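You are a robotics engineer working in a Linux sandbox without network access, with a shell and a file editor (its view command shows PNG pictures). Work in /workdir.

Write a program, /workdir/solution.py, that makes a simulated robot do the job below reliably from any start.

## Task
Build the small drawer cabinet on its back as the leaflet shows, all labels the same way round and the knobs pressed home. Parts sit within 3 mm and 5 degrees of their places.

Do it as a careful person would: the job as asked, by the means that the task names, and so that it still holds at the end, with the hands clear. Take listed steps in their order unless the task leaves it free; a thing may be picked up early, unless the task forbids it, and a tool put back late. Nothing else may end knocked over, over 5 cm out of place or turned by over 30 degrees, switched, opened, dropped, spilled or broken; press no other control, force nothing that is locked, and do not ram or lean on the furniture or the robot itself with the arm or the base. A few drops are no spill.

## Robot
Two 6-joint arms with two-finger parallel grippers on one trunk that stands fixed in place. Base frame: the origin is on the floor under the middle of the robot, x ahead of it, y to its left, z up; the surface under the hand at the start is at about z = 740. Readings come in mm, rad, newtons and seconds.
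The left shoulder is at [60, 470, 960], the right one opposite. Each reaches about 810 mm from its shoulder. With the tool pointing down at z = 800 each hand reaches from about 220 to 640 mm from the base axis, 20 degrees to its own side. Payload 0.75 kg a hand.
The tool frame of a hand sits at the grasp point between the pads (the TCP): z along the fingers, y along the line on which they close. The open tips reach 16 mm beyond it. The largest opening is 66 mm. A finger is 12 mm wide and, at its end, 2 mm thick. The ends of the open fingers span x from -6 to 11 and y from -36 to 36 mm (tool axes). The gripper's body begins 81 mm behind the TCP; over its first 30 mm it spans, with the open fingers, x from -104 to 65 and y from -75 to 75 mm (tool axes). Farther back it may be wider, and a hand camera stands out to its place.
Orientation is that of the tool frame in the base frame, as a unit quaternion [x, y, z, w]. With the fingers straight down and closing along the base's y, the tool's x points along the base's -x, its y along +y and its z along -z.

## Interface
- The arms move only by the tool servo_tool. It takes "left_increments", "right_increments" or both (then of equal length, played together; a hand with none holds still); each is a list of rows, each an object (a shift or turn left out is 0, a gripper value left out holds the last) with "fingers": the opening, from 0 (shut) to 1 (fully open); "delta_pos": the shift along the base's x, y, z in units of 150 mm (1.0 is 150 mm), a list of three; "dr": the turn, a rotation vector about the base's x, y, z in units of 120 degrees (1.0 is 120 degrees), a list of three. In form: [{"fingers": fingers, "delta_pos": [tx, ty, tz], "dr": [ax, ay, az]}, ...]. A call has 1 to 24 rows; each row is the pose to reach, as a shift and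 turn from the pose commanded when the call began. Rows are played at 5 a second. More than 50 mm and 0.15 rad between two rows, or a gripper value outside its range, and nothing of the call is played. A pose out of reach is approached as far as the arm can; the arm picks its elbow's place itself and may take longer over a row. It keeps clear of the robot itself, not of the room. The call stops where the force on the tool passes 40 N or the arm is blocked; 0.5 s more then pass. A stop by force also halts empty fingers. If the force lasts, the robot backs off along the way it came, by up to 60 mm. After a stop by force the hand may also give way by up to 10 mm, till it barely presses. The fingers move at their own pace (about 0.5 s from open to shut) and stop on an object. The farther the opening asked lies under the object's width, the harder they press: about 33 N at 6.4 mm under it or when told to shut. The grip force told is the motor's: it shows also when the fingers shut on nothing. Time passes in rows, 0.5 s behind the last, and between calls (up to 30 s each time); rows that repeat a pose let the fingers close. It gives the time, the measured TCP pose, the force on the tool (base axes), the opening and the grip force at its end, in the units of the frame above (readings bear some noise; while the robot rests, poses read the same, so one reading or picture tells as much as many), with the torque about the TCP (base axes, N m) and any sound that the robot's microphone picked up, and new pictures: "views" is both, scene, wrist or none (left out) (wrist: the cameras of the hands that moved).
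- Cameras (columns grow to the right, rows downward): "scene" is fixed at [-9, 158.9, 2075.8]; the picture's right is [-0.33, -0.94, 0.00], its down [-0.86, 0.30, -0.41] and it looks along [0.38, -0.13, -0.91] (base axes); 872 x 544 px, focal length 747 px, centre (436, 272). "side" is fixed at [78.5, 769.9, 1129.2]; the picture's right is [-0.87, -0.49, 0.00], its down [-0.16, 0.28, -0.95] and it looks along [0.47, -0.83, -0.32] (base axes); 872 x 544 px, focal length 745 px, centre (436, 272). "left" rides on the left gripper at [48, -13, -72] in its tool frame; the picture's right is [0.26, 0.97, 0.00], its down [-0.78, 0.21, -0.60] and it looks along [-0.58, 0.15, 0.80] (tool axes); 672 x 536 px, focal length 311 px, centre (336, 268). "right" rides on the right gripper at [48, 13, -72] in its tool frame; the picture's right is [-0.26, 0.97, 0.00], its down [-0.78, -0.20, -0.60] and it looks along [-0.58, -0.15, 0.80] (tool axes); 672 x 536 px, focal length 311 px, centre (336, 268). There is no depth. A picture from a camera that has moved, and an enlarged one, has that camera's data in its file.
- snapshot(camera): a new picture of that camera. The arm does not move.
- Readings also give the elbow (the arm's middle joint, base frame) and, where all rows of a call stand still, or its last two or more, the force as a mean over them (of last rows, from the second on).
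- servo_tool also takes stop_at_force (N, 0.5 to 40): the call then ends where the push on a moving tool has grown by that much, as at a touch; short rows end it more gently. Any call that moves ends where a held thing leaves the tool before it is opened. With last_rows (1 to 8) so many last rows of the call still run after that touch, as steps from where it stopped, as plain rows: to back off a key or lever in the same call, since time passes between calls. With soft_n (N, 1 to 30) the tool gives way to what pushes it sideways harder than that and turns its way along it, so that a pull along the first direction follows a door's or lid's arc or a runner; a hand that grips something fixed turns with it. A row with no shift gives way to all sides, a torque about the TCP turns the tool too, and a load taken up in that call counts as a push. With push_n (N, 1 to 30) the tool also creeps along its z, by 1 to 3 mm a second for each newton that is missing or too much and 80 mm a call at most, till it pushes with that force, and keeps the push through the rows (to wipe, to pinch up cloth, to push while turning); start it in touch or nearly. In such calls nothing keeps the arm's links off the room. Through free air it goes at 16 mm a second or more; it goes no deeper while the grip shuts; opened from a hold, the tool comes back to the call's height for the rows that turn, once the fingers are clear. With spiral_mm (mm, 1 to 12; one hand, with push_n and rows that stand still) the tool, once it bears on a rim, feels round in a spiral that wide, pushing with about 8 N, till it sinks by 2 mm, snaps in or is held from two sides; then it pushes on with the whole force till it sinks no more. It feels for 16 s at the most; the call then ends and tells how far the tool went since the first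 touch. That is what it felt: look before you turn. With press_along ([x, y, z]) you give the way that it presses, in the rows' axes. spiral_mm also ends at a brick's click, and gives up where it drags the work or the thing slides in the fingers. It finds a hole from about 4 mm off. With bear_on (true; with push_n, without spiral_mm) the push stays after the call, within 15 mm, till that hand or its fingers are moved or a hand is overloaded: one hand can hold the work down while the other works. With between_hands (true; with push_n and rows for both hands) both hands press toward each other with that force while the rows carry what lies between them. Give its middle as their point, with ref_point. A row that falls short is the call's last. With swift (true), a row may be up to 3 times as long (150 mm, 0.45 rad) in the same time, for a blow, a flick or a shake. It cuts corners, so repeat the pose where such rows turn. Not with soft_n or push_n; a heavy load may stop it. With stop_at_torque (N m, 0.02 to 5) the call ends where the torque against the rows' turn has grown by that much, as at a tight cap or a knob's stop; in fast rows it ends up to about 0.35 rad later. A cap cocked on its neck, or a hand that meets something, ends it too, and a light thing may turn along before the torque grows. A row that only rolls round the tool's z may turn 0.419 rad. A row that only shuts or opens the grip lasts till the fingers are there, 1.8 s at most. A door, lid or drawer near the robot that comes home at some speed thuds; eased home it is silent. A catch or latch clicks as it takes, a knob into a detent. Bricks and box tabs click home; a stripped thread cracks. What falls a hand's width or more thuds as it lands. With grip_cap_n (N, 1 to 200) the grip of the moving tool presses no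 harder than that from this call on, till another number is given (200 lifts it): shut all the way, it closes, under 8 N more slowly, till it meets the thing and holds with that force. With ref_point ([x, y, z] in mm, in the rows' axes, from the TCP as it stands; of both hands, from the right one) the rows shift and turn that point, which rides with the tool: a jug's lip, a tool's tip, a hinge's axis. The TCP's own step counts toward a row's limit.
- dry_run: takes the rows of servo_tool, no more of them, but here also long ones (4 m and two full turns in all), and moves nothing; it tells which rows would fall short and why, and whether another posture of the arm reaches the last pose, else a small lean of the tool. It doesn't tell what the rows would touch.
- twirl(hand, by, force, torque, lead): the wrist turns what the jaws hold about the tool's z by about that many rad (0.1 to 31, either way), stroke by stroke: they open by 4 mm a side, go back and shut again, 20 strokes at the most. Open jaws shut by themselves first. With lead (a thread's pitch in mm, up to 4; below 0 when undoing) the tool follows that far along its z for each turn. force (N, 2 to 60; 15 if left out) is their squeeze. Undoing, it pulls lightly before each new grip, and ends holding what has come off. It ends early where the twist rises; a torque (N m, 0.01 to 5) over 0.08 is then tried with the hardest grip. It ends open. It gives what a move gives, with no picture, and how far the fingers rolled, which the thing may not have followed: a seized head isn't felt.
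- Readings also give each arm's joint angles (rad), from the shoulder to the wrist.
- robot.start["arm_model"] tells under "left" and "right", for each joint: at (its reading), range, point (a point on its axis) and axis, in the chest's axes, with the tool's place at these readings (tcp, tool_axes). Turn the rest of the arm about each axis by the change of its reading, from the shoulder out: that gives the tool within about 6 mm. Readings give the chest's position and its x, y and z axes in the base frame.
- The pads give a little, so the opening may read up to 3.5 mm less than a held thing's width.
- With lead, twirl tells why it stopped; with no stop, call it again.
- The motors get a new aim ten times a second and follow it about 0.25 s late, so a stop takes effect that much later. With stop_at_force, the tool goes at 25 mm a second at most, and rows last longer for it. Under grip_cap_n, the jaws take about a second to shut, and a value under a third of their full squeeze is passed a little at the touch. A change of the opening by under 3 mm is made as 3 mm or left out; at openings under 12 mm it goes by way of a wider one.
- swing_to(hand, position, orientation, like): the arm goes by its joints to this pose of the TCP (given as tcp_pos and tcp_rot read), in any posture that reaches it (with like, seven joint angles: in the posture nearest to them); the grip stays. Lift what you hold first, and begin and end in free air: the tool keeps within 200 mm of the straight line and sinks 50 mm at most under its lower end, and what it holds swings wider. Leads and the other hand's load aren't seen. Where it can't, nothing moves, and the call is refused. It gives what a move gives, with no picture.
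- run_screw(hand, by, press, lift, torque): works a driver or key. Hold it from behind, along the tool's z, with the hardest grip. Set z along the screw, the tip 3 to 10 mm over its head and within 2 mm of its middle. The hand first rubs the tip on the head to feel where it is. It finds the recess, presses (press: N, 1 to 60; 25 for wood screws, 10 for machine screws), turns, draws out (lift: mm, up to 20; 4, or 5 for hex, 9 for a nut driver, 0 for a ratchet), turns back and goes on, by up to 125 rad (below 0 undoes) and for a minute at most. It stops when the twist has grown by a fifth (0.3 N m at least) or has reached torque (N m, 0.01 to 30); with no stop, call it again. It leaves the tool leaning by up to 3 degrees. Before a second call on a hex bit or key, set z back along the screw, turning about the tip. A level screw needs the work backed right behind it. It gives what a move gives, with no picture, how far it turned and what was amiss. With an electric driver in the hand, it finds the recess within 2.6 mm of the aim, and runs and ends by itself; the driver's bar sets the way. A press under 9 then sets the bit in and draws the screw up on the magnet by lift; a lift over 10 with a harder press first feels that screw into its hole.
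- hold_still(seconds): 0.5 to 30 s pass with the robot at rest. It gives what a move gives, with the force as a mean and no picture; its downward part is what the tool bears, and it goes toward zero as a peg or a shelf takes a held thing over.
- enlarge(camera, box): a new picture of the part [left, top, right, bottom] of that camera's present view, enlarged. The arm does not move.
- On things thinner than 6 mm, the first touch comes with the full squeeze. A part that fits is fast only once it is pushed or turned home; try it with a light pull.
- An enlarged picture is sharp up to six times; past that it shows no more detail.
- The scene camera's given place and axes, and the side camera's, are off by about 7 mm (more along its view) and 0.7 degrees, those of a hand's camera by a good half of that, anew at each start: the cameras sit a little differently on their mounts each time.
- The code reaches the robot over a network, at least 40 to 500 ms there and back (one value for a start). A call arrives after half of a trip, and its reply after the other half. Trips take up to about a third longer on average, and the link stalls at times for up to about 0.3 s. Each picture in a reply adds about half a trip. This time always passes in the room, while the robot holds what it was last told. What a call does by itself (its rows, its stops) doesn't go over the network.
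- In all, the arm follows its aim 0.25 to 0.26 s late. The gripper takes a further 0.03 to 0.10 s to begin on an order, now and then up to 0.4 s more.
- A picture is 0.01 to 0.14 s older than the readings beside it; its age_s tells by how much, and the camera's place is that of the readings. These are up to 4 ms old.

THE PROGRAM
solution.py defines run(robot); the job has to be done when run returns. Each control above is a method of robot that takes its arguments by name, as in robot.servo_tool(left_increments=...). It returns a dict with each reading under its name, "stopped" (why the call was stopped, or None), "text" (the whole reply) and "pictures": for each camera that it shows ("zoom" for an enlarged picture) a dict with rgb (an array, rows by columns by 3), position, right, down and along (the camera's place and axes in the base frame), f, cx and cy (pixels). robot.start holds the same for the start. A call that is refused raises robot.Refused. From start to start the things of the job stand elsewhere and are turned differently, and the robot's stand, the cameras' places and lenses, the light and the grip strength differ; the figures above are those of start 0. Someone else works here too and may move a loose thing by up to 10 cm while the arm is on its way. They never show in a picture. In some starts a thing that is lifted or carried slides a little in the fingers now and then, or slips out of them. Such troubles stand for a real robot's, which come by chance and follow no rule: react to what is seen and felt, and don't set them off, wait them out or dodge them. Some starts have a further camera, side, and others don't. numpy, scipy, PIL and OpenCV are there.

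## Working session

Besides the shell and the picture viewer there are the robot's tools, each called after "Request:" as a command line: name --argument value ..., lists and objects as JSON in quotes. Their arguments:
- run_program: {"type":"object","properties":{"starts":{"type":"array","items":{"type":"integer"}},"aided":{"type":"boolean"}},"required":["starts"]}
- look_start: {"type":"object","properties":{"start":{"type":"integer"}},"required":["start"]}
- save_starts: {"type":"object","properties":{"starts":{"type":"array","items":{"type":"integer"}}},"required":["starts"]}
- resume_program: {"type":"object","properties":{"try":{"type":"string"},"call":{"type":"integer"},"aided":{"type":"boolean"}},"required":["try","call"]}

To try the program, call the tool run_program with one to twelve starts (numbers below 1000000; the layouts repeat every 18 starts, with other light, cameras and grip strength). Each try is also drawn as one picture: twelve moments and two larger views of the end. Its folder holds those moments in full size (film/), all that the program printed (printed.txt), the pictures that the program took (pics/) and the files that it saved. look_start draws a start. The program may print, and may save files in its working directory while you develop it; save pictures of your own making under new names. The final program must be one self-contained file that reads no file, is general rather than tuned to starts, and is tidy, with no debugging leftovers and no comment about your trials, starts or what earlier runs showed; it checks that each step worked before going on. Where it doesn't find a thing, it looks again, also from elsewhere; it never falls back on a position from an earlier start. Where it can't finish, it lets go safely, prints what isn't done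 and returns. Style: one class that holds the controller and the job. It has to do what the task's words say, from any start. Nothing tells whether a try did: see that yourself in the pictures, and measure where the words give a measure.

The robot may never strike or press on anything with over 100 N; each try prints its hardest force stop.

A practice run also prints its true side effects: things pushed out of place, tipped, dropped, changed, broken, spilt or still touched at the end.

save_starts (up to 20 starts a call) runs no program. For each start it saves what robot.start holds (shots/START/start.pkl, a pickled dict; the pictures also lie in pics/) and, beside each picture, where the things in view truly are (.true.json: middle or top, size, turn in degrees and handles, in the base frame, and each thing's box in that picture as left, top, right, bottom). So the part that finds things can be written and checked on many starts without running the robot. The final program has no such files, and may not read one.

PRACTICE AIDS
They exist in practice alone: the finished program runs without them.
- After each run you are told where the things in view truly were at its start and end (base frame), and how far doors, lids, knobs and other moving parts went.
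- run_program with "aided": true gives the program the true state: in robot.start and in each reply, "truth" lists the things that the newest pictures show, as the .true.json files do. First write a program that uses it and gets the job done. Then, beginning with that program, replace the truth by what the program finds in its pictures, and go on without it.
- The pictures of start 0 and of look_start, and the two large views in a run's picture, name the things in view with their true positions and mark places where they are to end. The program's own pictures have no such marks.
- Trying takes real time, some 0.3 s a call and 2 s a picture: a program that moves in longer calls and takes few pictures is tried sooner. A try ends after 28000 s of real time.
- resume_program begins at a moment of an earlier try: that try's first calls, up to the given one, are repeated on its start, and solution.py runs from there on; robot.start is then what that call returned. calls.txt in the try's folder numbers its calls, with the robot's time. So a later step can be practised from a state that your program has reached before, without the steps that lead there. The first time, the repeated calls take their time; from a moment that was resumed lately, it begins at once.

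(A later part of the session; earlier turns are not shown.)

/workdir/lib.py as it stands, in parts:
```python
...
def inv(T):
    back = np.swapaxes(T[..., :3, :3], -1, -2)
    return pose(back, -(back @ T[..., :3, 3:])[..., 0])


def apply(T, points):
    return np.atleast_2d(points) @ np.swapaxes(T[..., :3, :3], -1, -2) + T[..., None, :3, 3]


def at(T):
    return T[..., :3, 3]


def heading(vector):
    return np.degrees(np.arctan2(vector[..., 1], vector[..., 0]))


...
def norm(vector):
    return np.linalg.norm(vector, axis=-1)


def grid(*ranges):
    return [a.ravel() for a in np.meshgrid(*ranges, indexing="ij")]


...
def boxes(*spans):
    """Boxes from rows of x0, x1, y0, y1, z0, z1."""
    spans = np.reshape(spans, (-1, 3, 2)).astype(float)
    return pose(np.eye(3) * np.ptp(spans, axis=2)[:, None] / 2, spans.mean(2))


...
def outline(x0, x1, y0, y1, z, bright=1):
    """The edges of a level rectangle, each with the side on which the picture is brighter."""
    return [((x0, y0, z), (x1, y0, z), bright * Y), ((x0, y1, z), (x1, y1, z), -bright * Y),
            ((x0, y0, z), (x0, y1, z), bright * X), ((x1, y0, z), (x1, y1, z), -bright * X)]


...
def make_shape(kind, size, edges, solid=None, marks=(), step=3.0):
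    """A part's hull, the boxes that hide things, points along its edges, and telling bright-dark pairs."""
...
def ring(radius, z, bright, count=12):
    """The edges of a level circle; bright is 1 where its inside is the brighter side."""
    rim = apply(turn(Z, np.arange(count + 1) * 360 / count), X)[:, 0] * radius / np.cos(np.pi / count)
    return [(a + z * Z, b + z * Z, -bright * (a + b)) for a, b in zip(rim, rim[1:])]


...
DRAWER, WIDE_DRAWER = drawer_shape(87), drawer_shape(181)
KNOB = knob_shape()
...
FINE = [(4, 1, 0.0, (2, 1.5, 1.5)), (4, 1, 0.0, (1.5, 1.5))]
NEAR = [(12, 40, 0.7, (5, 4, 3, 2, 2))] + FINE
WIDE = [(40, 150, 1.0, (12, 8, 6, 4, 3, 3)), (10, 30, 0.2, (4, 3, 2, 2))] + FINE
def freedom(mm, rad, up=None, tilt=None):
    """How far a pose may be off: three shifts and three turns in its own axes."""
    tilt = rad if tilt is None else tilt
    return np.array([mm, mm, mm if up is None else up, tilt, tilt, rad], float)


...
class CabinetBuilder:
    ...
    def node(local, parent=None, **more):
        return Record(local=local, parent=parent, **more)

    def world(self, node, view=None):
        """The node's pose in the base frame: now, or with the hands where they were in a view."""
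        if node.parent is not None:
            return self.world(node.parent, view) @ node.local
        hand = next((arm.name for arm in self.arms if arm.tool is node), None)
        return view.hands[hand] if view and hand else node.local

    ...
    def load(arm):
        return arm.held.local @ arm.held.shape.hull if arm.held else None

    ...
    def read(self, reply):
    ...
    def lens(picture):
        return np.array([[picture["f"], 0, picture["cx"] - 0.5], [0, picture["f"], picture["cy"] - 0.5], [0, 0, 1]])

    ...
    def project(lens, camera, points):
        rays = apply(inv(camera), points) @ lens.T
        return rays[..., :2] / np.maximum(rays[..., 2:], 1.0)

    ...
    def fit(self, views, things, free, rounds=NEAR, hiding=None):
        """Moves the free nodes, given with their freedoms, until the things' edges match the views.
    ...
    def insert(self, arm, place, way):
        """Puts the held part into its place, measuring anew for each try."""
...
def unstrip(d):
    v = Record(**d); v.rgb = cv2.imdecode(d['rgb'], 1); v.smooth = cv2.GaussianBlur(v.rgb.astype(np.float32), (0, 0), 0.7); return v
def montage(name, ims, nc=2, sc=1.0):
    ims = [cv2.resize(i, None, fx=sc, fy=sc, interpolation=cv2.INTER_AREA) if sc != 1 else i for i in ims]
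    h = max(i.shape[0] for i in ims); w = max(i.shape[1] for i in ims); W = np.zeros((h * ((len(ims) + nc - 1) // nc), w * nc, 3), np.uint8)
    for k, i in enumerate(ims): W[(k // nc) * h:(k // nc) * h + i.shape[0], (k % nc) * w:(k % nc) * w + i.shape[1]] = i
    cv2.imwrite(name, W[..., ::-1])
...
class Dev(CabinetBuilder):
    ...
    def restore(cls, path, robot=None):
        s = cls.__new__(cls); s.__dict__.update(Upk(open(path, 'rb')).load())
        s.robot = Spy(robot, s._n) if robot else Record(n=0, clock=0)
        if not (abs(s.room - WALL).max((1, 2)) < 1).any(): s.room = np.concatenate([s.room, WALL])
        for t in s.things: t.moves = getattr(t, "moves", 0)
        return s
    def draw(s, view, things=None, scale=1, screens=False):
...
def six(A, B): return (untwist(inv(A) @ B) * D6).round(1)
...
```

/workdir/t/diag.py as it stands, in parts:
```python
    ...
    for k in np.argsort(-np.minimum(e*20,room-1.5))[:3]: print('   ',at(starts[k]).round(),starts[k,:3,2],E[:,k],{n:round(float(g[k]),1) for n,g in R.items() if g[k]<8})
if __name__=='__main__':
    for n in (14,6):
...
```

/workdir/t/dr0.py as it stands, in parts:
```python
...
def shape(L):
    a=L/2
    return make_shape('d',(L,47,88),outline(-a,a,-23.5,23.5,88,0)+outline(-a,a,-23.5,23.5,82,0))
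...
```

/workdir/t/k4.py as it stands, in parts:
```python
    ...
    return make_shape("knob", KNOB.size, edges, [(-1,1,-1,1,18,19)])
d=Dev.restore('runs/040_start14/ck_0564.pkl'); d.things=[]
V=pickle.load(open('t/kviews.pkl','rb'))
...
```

```bash
cd /workdir && cat runs/044_start14/log.txt | cut -c1-200; cat > t/k6.py <<'EOF'
import sys; sys.path.insert(0,'/workdir')
from lib import *
out=pickle.load(open('runs/044_start14/kv.pkl','rb'))
ims=[]
for rec in out:
    ims+=[unstrip(v).rgb for v in [rec['own'][1]]+rec['closes']]
montage('v/k6.png',ims,3,0.7)
ims=[]
for rec in out:
    ims+=[unstrip(v).rgb[68:468,136:536] for v in rec['steps']]
montage('v/k7.png',ims,5,0.8)
EOF
python t/k6.py
```

```text
[564 t=1383] take knob right merit 2.1 lean 0 [ 329. -253.  746.] for [  0. -54.  94.]
[566 t=1390]   refit knob True 0.81 [0.2 0.5 0.  0.  0.  0. ]
[571 t=1398]   taken: open 16.4 moved [ 0.5  0.  -0.4 -0.1 -0.1 -0.4]
[582 t=1420] 0 views 2 [array([117., 200.,  66.]), array([141.,   1., 127.])] own [-81.  15.  76.]
[582 t=1420]   drawer 0.7535014005602241
[582 t=1420]   drawer 0.8595744680851064
[585 t=1425]     [0.8 1.3 4. ]
[587 t=1428]     [0.5 0.1 2. ]
[590 t=1437]     [-1.1 -1.7  2. ]
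[592 t=1440]     [-1.  -1.4  2.4]
[594 t=1442]     [-0.7 -0.6  0.2]
[604 t=1460]   press True
[604 t=1460] take knob right merit 2.0 lean 15 [ 331. -302.  746.] for [-47.   0.  94.]
[606 t=1464]   refit knob True 0.88 [-0.5 -1.4  0.   0.   0.   0. ]
[611 t=1473]   taken: open 16.4 moved [-0.8 -1.  -0.2  0.1 -0.1  0. ]
[624 t=1498] 1 views 2 [array([-140.,  121.,  157.]), array([ 90., 155.,  74.])] own [  7. -23. 114.]
[624 t=1498]   drawer 0.868421052631579
[624 t=1498]   drawer 0.7647058823529411
[631 t=1508]     [-0.4 -1.4  5. ]
[633 t=1510]     [0.1 0.8 3.1]
[635 t=1516]     [1.1 1.4 3.1]
[637 t=1518]     [1.1 2.  2.2]
[639 t=1520]     [-0.3  1.6  2.1]
[650 t=1541]   press True
[650 t=1541] take knob right merit 2.1 lean 0 [ 333. -352.  746.] for [47. 54. 94.]
[653 t=1548]   refit knob True 0.8 [-0.6 -1.4  0.   0.   0.   0. ]
[656 t=1555]   taken: open 16.4 moved [-0.7 -1.  -0.2  0.  -0.1 -0.1]
[669 t=1583] 4 views 2 [array([103., 182., 123.]), array([-176.,  149.,   64.])] own [-28.  78.  75.]
[669 t=1583]   drawer 0.7662337662337663
[669 t=1583]   drawer 0.8674242424242424
[672 t=1589]     [ 1.5 -0.3  4.7]
[674 t=1592]     [-0.2 -1.8  4.3]
[676 t=1597]     [-3.  -8.6  4.6]
[678 t=1600]     [-2.7 -6.6  5.1]
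[680 t=1603]     [-2.9 -6.9  4.6]
[690 t=1620]   press False
```

View /workdir/v/k6.png

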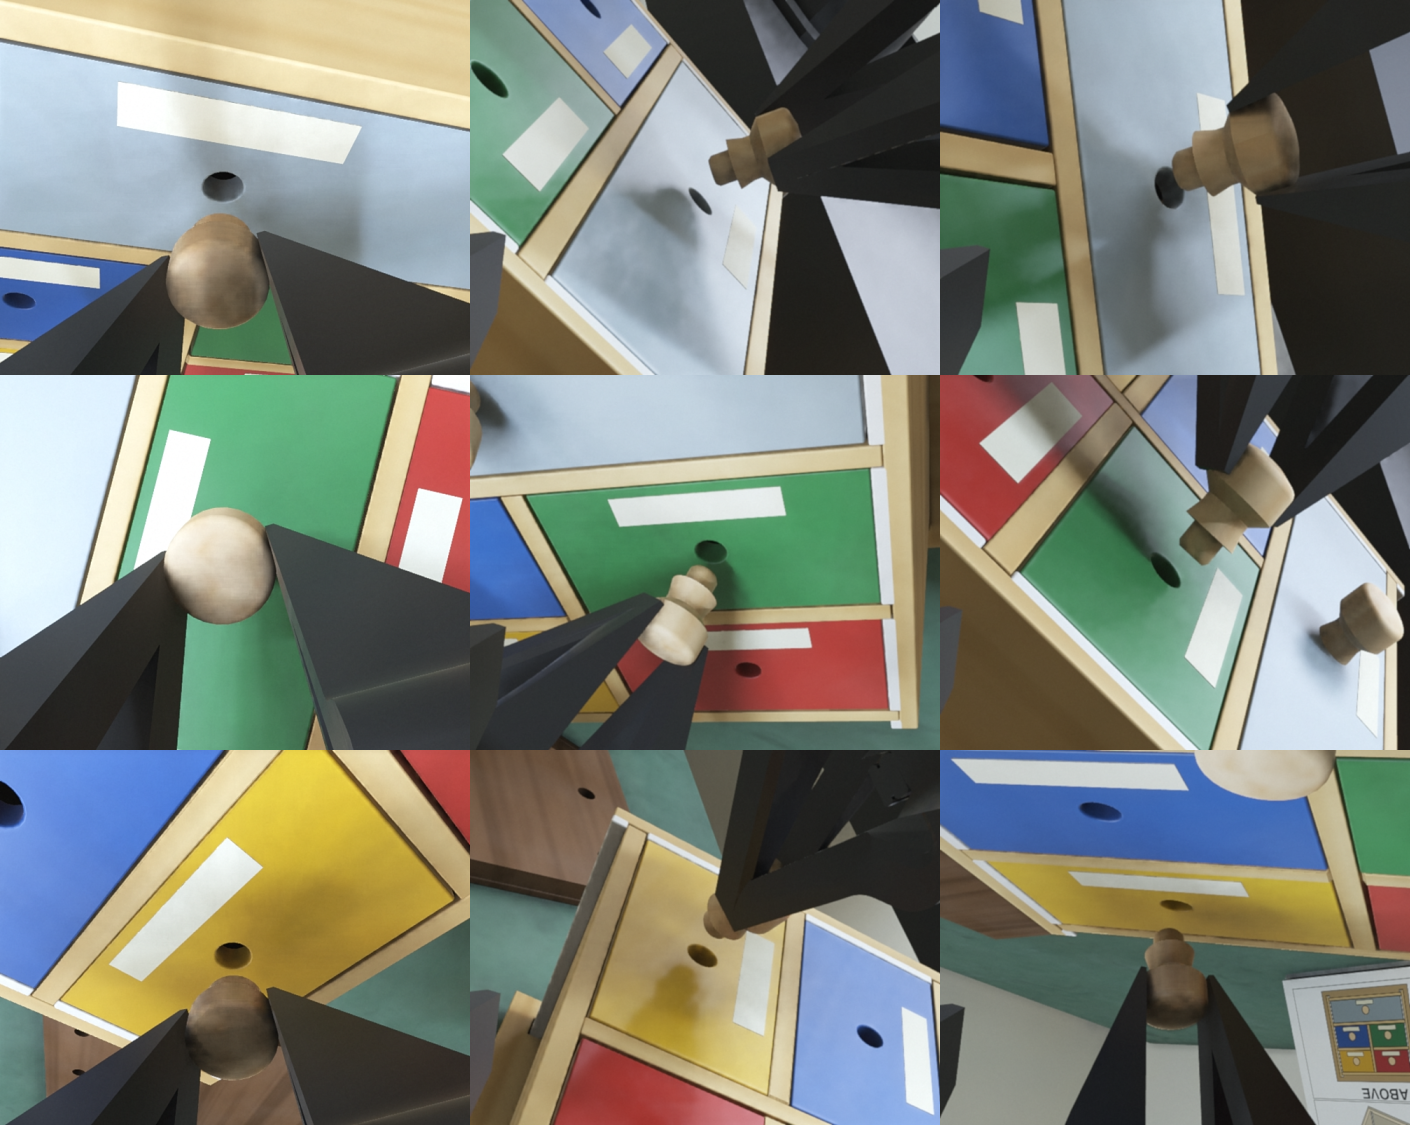

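View /workdir/v/k7.png

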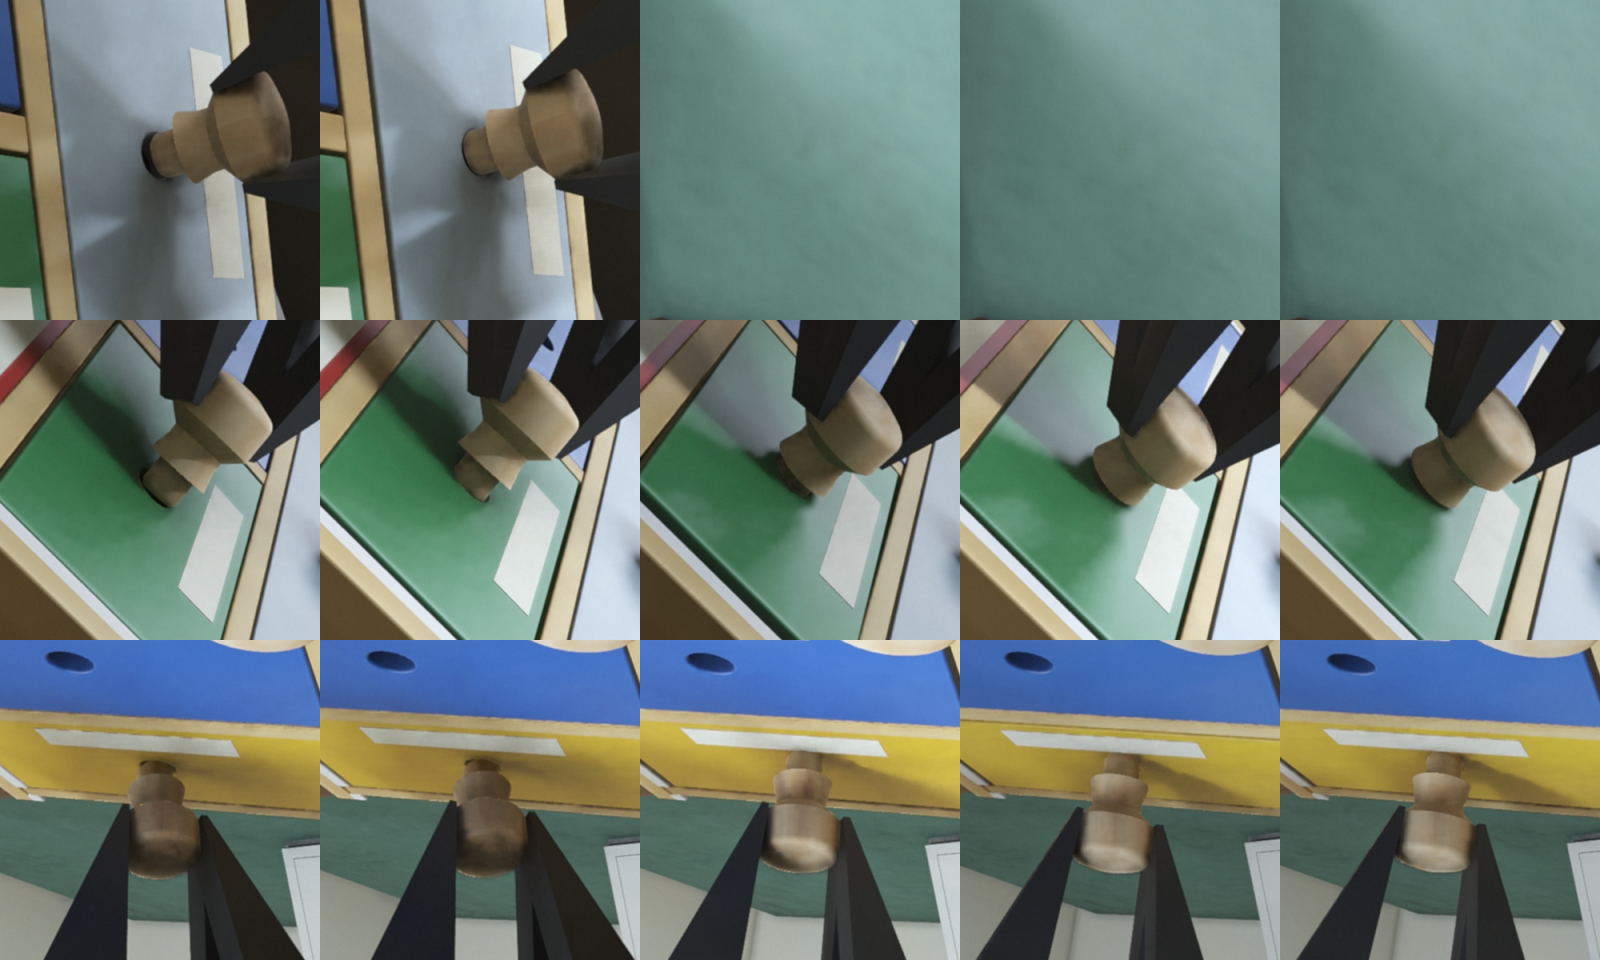

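```bash
cd /workdir && cat > t/k8.py <<'EOF'
import sys; sys.path.insert(0,'/workdir')
import lib
from lib import *
PROF=np.array([(0, 3.2), (0.4, 3.6), (5.99, 3.6), (6, 6.5), (12, 4.7), (15.5, 9), (21.5, 9), (23.3, 8), (24, 6)])
def knob_outline(eye, PROF):
    z, angle = grid(np.union1d(PROF[:,0], np.arange(0, 24, 0.8)), np.radians(np.arange(0, 360, 4) + heading(eye)))
    out = np.c_[np.cos(angle), np.sin(angle), 0 * z]
    points = out * np.interp(z, *PROF.T)[:, None] + z[:, None] * Z
    rays = (points - eye) / norm(points - eye)[:, None]
    steps=np.arange(-5,5.1,0.25); lines = points[:, None] + rays[:, None] * (steps*abs(steps))[:, None]
    keep = (np.interp(lines[..., 2], *PROF.T, 0, 0) - norm(lines[..., :2])).max(1) < 0.015
    cells = np.cross(rays[keep], eye) // 0.6
    keep = np.nonzero(keep)[0][np.unique(cells, axis=0, return_index=True)[1]]
    return Record(points=points[keep], along=np.cross(Z, out[keep]), bright=0 * out[keep])
class K(Dev):
    prof=PROF
    def edge_samples(s, view, thing, screens, width):
        if thing.shape.kind!='knob': return Dev.edge_samples(s, view, thing, screens, width)
        o=knob_outline(apply(inv(s.world(thing,view)),at(s.world(view)))[0], s.prof)
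        k=Record(**{**vars(thing),'shape':o}); r=Dev.edge_samples(s,view,k,screens,width)
        if r: r.thing=thing
        return r
d=K.restore('runs/040_start14/ck_0564.pkl'); d.things=[]
out=pickle.load(open('runs/044_start14/kv.pkl','rb'))
KN=Record(**{**vars(KNOB),'solid':boxes((-1,1,-1,1,18,19))})
recs=[]
for rec in out:
    own=[unstrip(v) for v in rec['own']]; cl=[unstrip(v) for v in rec['closes']]; vs=[unstrip(v) for v in rec['views']]
    for v,c in zip(vs,cl): c.local=v.local
    recs.append((own,cl,own[0].hands['right']@rec['knob'],rec))
def trial(prof,draw=False):
    d.prof=prof; ms=[]; ims=[]
    for own,cl,T,rec in recs:
        k=d.node(T,shape=KN)
        d.fit(own[1:]+cl,[k],[(k,freedom(2,0.04))],WIDE if draw else NEAR[:1]+FINE[:1]); ms.append(k.match*k.shown-0.5*k.shown)
        if draw:
            print(rec['n'],round(k.match,2),k.shown,six(T,k.local), 'tip rel hole',(apply(inv(rec['drawer']),at(k.local))[0]-88*Z).round(1), (apply(inv(rec['drawer']),at(T))[0]-88*Z).round(1))
            for v in own[1:]+cl:
                im=d.draw(v,[k],2); c=d.project(v.lens,v.local,apply(T,12*Z))[0]*2; h=int(2*v.lens[0,0]*18/norm(at(v.local)-at(T)))
                ims.append(cv2.resize(cv2.getRectSubPix(im,(2*h,2*h),tuple(map(float,c))),(420,420),interpolation=cv2.INTER_CUBIC))
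    if draw: montage('v/k8.png',ims,3)
    return np.mean(ms)
if __name__=='__main__':
    t=time.time(); print(trial(PROF,True), time.time()-t)
EOF
python t/k8.py
```

```text
0 0.42 221 [ 0.1 -0.1 -0.8  0.6  0.3  0. ] tip rel hole [-0.6  3.8  8.2] [-0.6  3.4  8.9]
1 0.57 224 [ 1.1  2.2 -2.5  5.4 -0.6 -0. ] tip rel hole [1.1 0.6 6.5] [ 0.2 -0.3  9.7]
4 0.55 173 [-0.1  0.3 -2.9 -0.3  5.  -0. ] tip rel hole [2.1 3.  6.6] [1.3 1.9 9.2]
2.0 0.49756741523742676
```

View /workdir/v/k8.png

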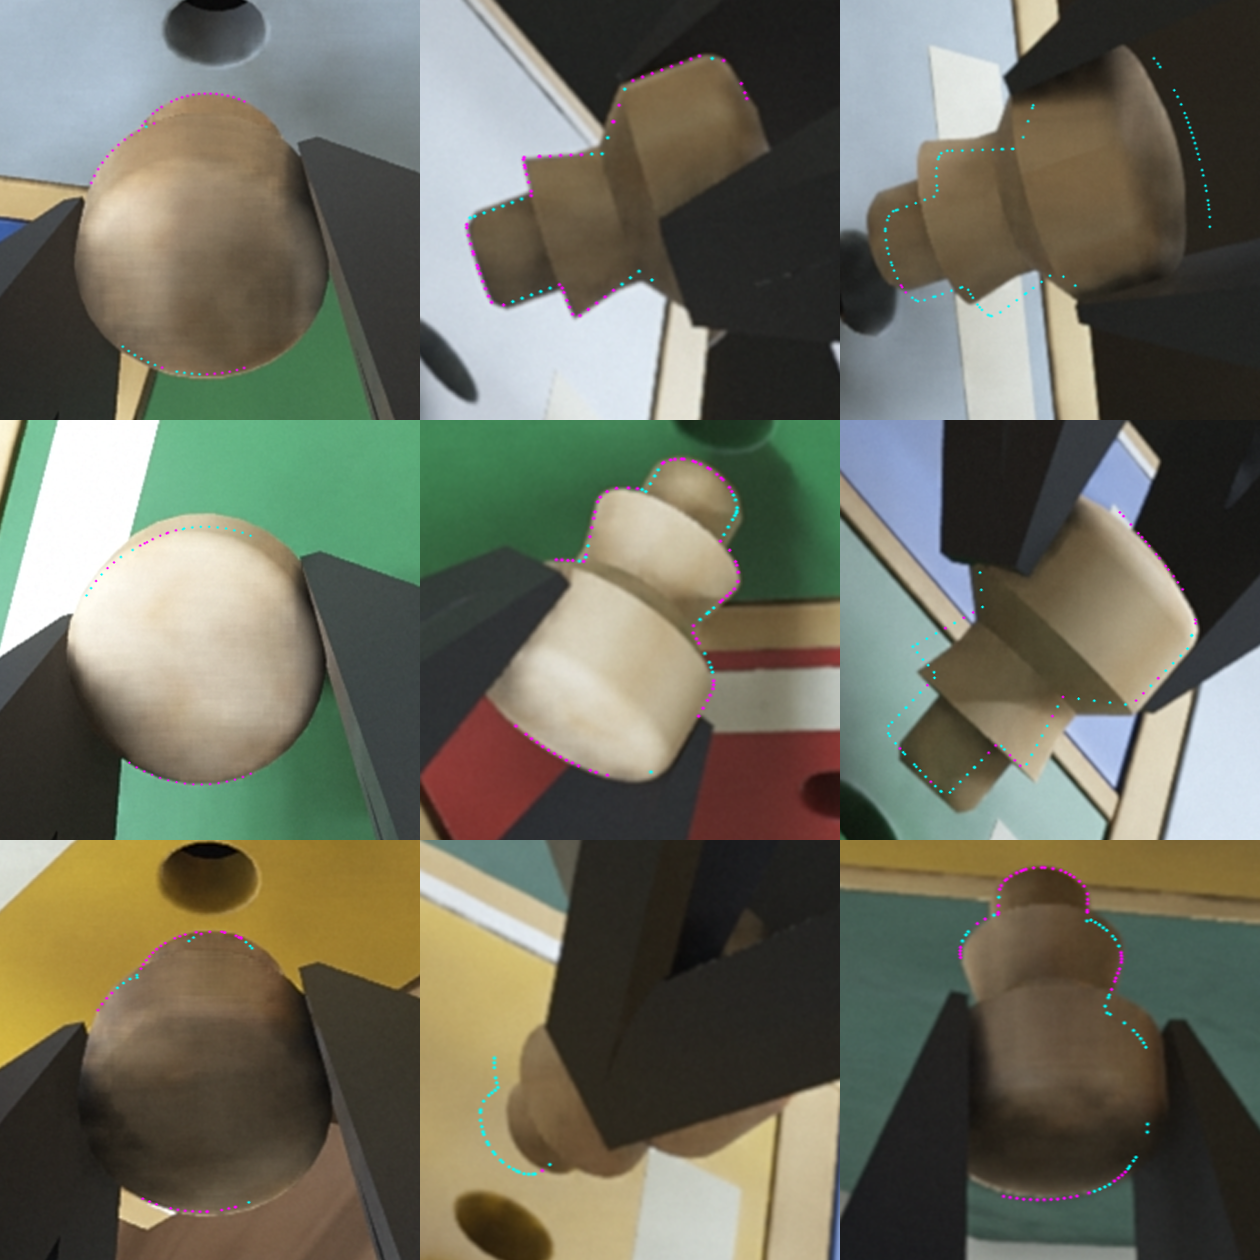

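```bash
cd /workdir && cat > t/k9.py <<'EOF'
import sys; sys.path.insert(0,'/workdir/t')
from k8 import *
ims=[]
for own,cl,T,rec in recs:
    dr=d.node(rec['drawer'],shape=WIDE_DRAWER if rec['shape']>100 else DRAWER)
    for v in own[1:]+cl:
        print(v.zoom, v.lens[:2,2], v.rgb.shape)
        ims.append(d.draw(v,[dr]))
montage('v/k9.png',ims,3,0.8)
EOF
python t/k9.py
```

```text
2.434642627173213 [337.9 481.8] (536, 672, 3)
4.0 [359.5 675.5] (536, 672, 3)
4.0 [379.5 695.5] (536, 672, 3)
2.6352221506761104 [347.4 376.9] (536, 672, 3)
4.0 [359.5 699.5] (536, 672, 3)
4.0 [339.5 675.5] (536, 672, 3)
2.2031551835157757 [354.2 475.7] (536, 672, 3)
4.0 [351.5 687.5] (536, 672, 3)
4.0 [343.5 707.5] (536, 672, 3)
```

View /workdir/v/k9.png

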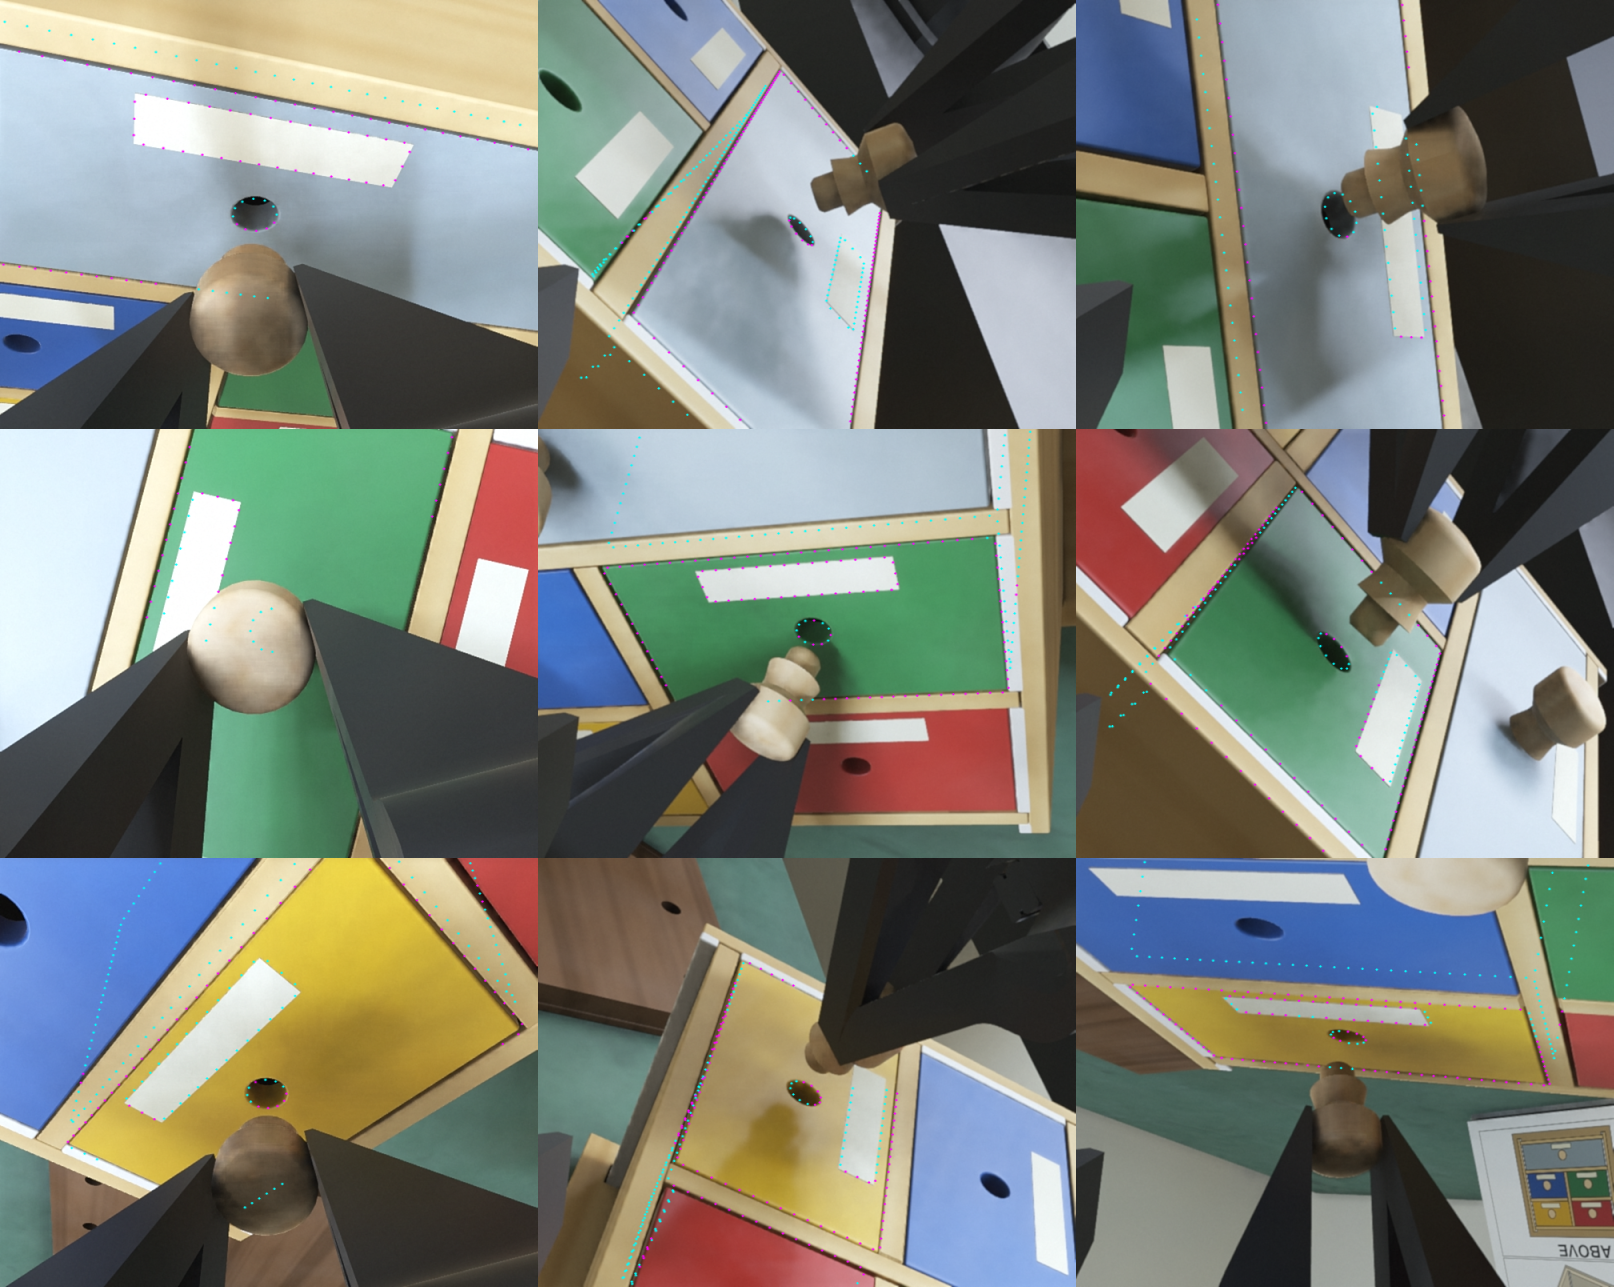

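```bash
cd /workdir && cat > t/k10.py <<'EOF'
import sys; sys.path.insert(0,'/workdir/t')
from k8 import *
def front(p): return make_shape("front",(1,1,1),outline(-p[1],p[1],-p[2],-p[3],88)+ring(p[0],88,-1,32),step=1.5 if 0 else 1.0)
P0=np.array([4.2,22,20.5,11.5])
def run(p,prof,draw=False,rounds=WIDE):
    F=front(p); d.prof=prof; ims=[]; sc=0
    for own,cl,T,rec in recs:
        keep=[v.local for v in cl]
        f=d.node(rec['drawer'],shape=F); k=d.node(T,shape=KN); hid=d.node(T,shape=KNOB)
        d.fit(own[1:],[f],[(f,freedom(1.5,0.005,1.5,0.003))],rounds,hiding=[hid]); m=[f.match]; sc+=f.match*100
        for v in cl: d.fit([v],[f],[(v,freedom(2,0.005))],rounds,hiding=[hid]); m.append(f.match); sc+=f.match*100
        d.fit(own[1:]+cl,[k],[(k,freedom(2,0.04))],rounds); m.append(k.match)
        d.fit(own[1:]+cl,[k,f],[(k,freedom(1,0.02)),(f,freedom(0.5,0.003))]+[(v,freedom(1,0.003)) for v in cl],NEAR,hiding=[]); m.append(k.match); sc+=k.match*400
        if draw:
            print(rec['n'],np.round(m,2),six(T,k.local),'tip rel hole',(apply(inv(f.local),at(k.local))[0]-88*Z).round(1), (apply(inv(rec['drawer']),at(T))[0]-88*Z).round(1),[six(a,v.local) for a,v in zip(keep,cl)])
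            for v in own[1:]+cl:
                im=d.draw(v,[k,f],2); c=d.project(v.lens,v.local,apply(T,2*Z))[0]*2; h=int(2*v.lens[0,0]*27/norm(at(v.local)-at(T)))
                ims.append(cv2.resize(cv2.getRectSubPix(im,(2*h,2*h),tuple(map(float,c))),(450,450),interpolation=cv2.INTER_CUBIC))
        if not draw or 1:
            for a,v in zip(keep,cl): v.local=a
    if draw: montage('v/k10.png',ims,3)
    return sc
PROF=np.array([(0, 3.3), (0.6, 3.9), (5.99, 3.9), (6, 6.6), (12, 5), (15.5, 9), (21.5, 9), (23.3, 8), (24, 6)])
if __name__=='__main__': print(run(P0,PROF,True))
EOF
python t/k10.py
```

```text
0 [0.83 0.41 0.82 0.51 0.5 ] [ 1.  -0.8 -1.9 -3.7  0.7 -0. ] tip rel hole [0.4 4.7 7. ] [-0.6  3.4  8.9] [array([-1.9, -1.2,  0.5,  0.1, -0.1,  0.2]), array([ 0.6, -0.5,  0.9, -0.1, -0. ,  0. ])]
1 [0.96 0.82 0.95 0.5  0.48] [ 0.8  2.8 -0.2  2.1 -1.   0. ] tip rel hole [1.2 1.  5.7] [ 0.2 -0.3  9.7] [array([-0.1,  3.4,  2.2,  0.4, -0.3, -0. ]), array([ 2. , -3. ,  1.9, -0. , -0.2,  0.5])]
4 [0.86 1.   0.81 0.58 0.58] [-0.7 -0.2  0.3  1.4  0.9 -0. ] tip rel hole [-0.1  1.2  9.7] [1.3 1.9 9.2] [array([ 0.2, -0.2,  1.1,  0.1, -0.2,  0.3]), array([ 0.5,  0.5,  0.1,  0.2, -0.1,  0.1])]
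1366.7227093899323
```

View /workdir/v/k10.png

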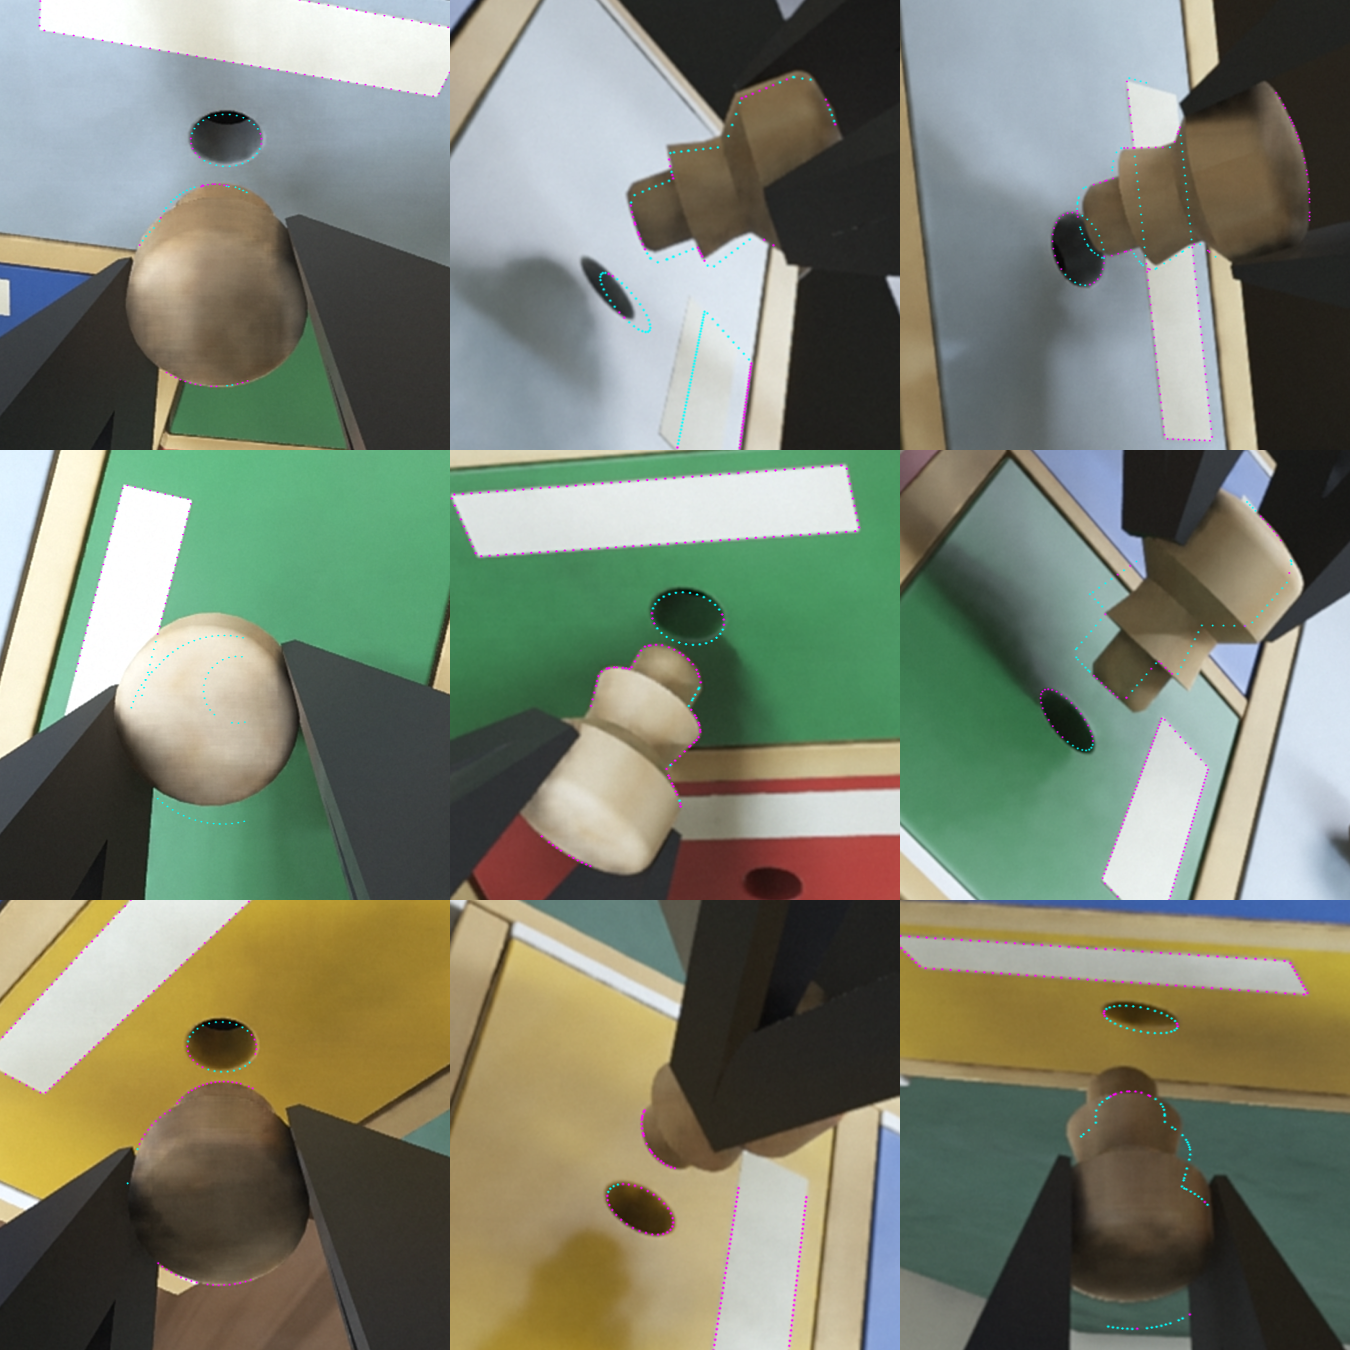

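```bash
cd /workdir && cat > t/k11.py <<'EOF'
import sys; sys.path.insert(0,'/workdir/t')
from k8 import *
for own,cl,T,rec in recs:
    print([ (at(v.hands['right']@rec['knob'])-at(T)).round(1) for v in own+cl])
log=pickle.load(open('runs/044_start14/log.pkl','rb'))
for e in log:
    if 612<=e['n']<=626:
        r=e.get('r',{}); print(e['n'],e['name'],r.get('clock'),r.get('right_tcp_pos'),r.get('left_tcp_pos'),[(c,np.round(p['position'],1),p.get('age_s')) for c,p in e['pics'].items()])
EOF
python t/k11.py
```

```text
[array([0., 0., 0.]), array([-0. , -0.4, -0.5]), array([ 0.3, -1. , -2.1]), array([ 0.5, -1.7, -3.3])]
[array([0., 0., 0.]), array([-0. , -0.1, -0.2]), array([-0.3,  0. , -1.1]), array([-1.1, -0.9, -3.1])]
[array([0., 0., 0.]), array([-0. , -0.1, -0.1]), array([ 0.4, -0.9, -1.3]), array([ 0.3, -1.8, -3. ])]
612 servo_tool 1475.3 [338.5, -296.3, 835.8] [307.7, 397.8, 1009.5] []
613 servo_tool 1479.2 [342.1, -132.5, 905.2] [307.6, 397.5, 1009.6] []
614 servo_tool 1483.0 [345.7, 11.4, 886.2] [307.6, 397.5, 1009.6] []
615 servo_tool 1484.9 [346.0, 12.0, 871.8] [307.6, 397.5, 1009.7] []
616 snapshot None None None [('right', array([348.9,   6.2, 958.3]), 0.033)]
617 enlarge None None None [('zoom', array([348.9,   6.1, 958.1]), 0.031)]
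618 servo_tool 1489.3 [345.6, 11.6, 870.5] [274.2, 94.6, 965.7] []
619 snapshot None None None [('left', array([210.6, 146.5, 997.6]), 0.025)]
620 enlarge None None None [('zoom', array([210.6, 146.4, 997.6]), 0.026)]
621 servo_tool 1493.8 [345.0, 11.0, 869.3] [268.2, 137.5, 874.3] []
622 servo_tool 1497.7 [344.8, 10.7, 868.5] [373.9, 126.3, 863.4] []
623 snapshot None None None [('left', array([425.2, 177.8, 914.1]), 0.031)]
624 enlarge None None None [('zoom', array([425.2, 177.8, 914.1]), 0.021)]
625 servo_tool 1500.0 [344.0, 11.5, 865.7] [374.2, 126.1, 863.4] []
626 servo_tool 1501.1 [347.4, 12.9, 868.4] [374.3, 126.0, 863.4] []
```

```bash
cd /workdir && python - <<'EOF'
import re
s=open('t/k10.py').read()
s=s.replace("k=d.node(T,shape=KN); hid=d.node(T,shape=KNOB)","k=d.node(rec['knob'],d.right.tool,shape=KN); hid=d.node(rec['knob'],d.right.tool,shape=KNOB); d.right.tool.local=own[0].hands['right']")
s=s.replace("six(T,k.local),'tip rel hole',(apply(inv(f.local),at(k.local))","six(T,d.world(k)),'tip rel hole',(apply(inv(f.local),at(d.world(k)))")
s=s.replace("P0=np.array([4.2,22,20.5,11.5])","P0=np.array([4.3,22,20.2,11.2])")
s=s.replace("for v in cl: d.fit([v],[f],[(v,freedom(2,0.005))],rounds,hiding=[hid])","for v in cl: d.fit([v],[f],[(v,freedom(1.5,0.004))],rounds,hiding=[hid])")
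open('t/k10.py','w').write(s)
EOF
python t/k10.py
```

```text
0 [0.95 0.41 0.78 0.53 0.61] [-0.3 -0.1  1.3  0.7 -0.8 -0. ] tip rel hole [-0.6  3.   9.9] [-0.6  3.4  8.9] [array([-2.2, -1.2,  0.3,  0.1,  0. ,  0.1]), array([ 0.2,  0.4, -0.5,  0.1,  0.1,  0.1])]
1 [0.96 0.94 0.91 0.62 0.7 ] [0.2 0.1 2.  0.3 0.6 0. ] tip rel hole [ 0.2 -0.4  8.7] [ 0.2 -0.3  9.7] [array([-0.9,  3. ,  0.6,  0.2, -0.2,  0.2]), array([ 1.3, -2. ,  2.3,  0.3, -0. ,  0.4])]
4 [1.   0.97 0.89 0.76 0.78] [-0.2 -0.5  0.7  0.8 -1.5 -0. ] tip rel hole [ 0.3  1.1 10.2] [1.3 1.9 9.2] [array([ 0.2, -0.4,  2.8,  0.1, -0.1,  0.2]), array([ 0.4,  0.4, -0.9,  0.1, -0.2,  0.2])]
1613.7120519340294
```

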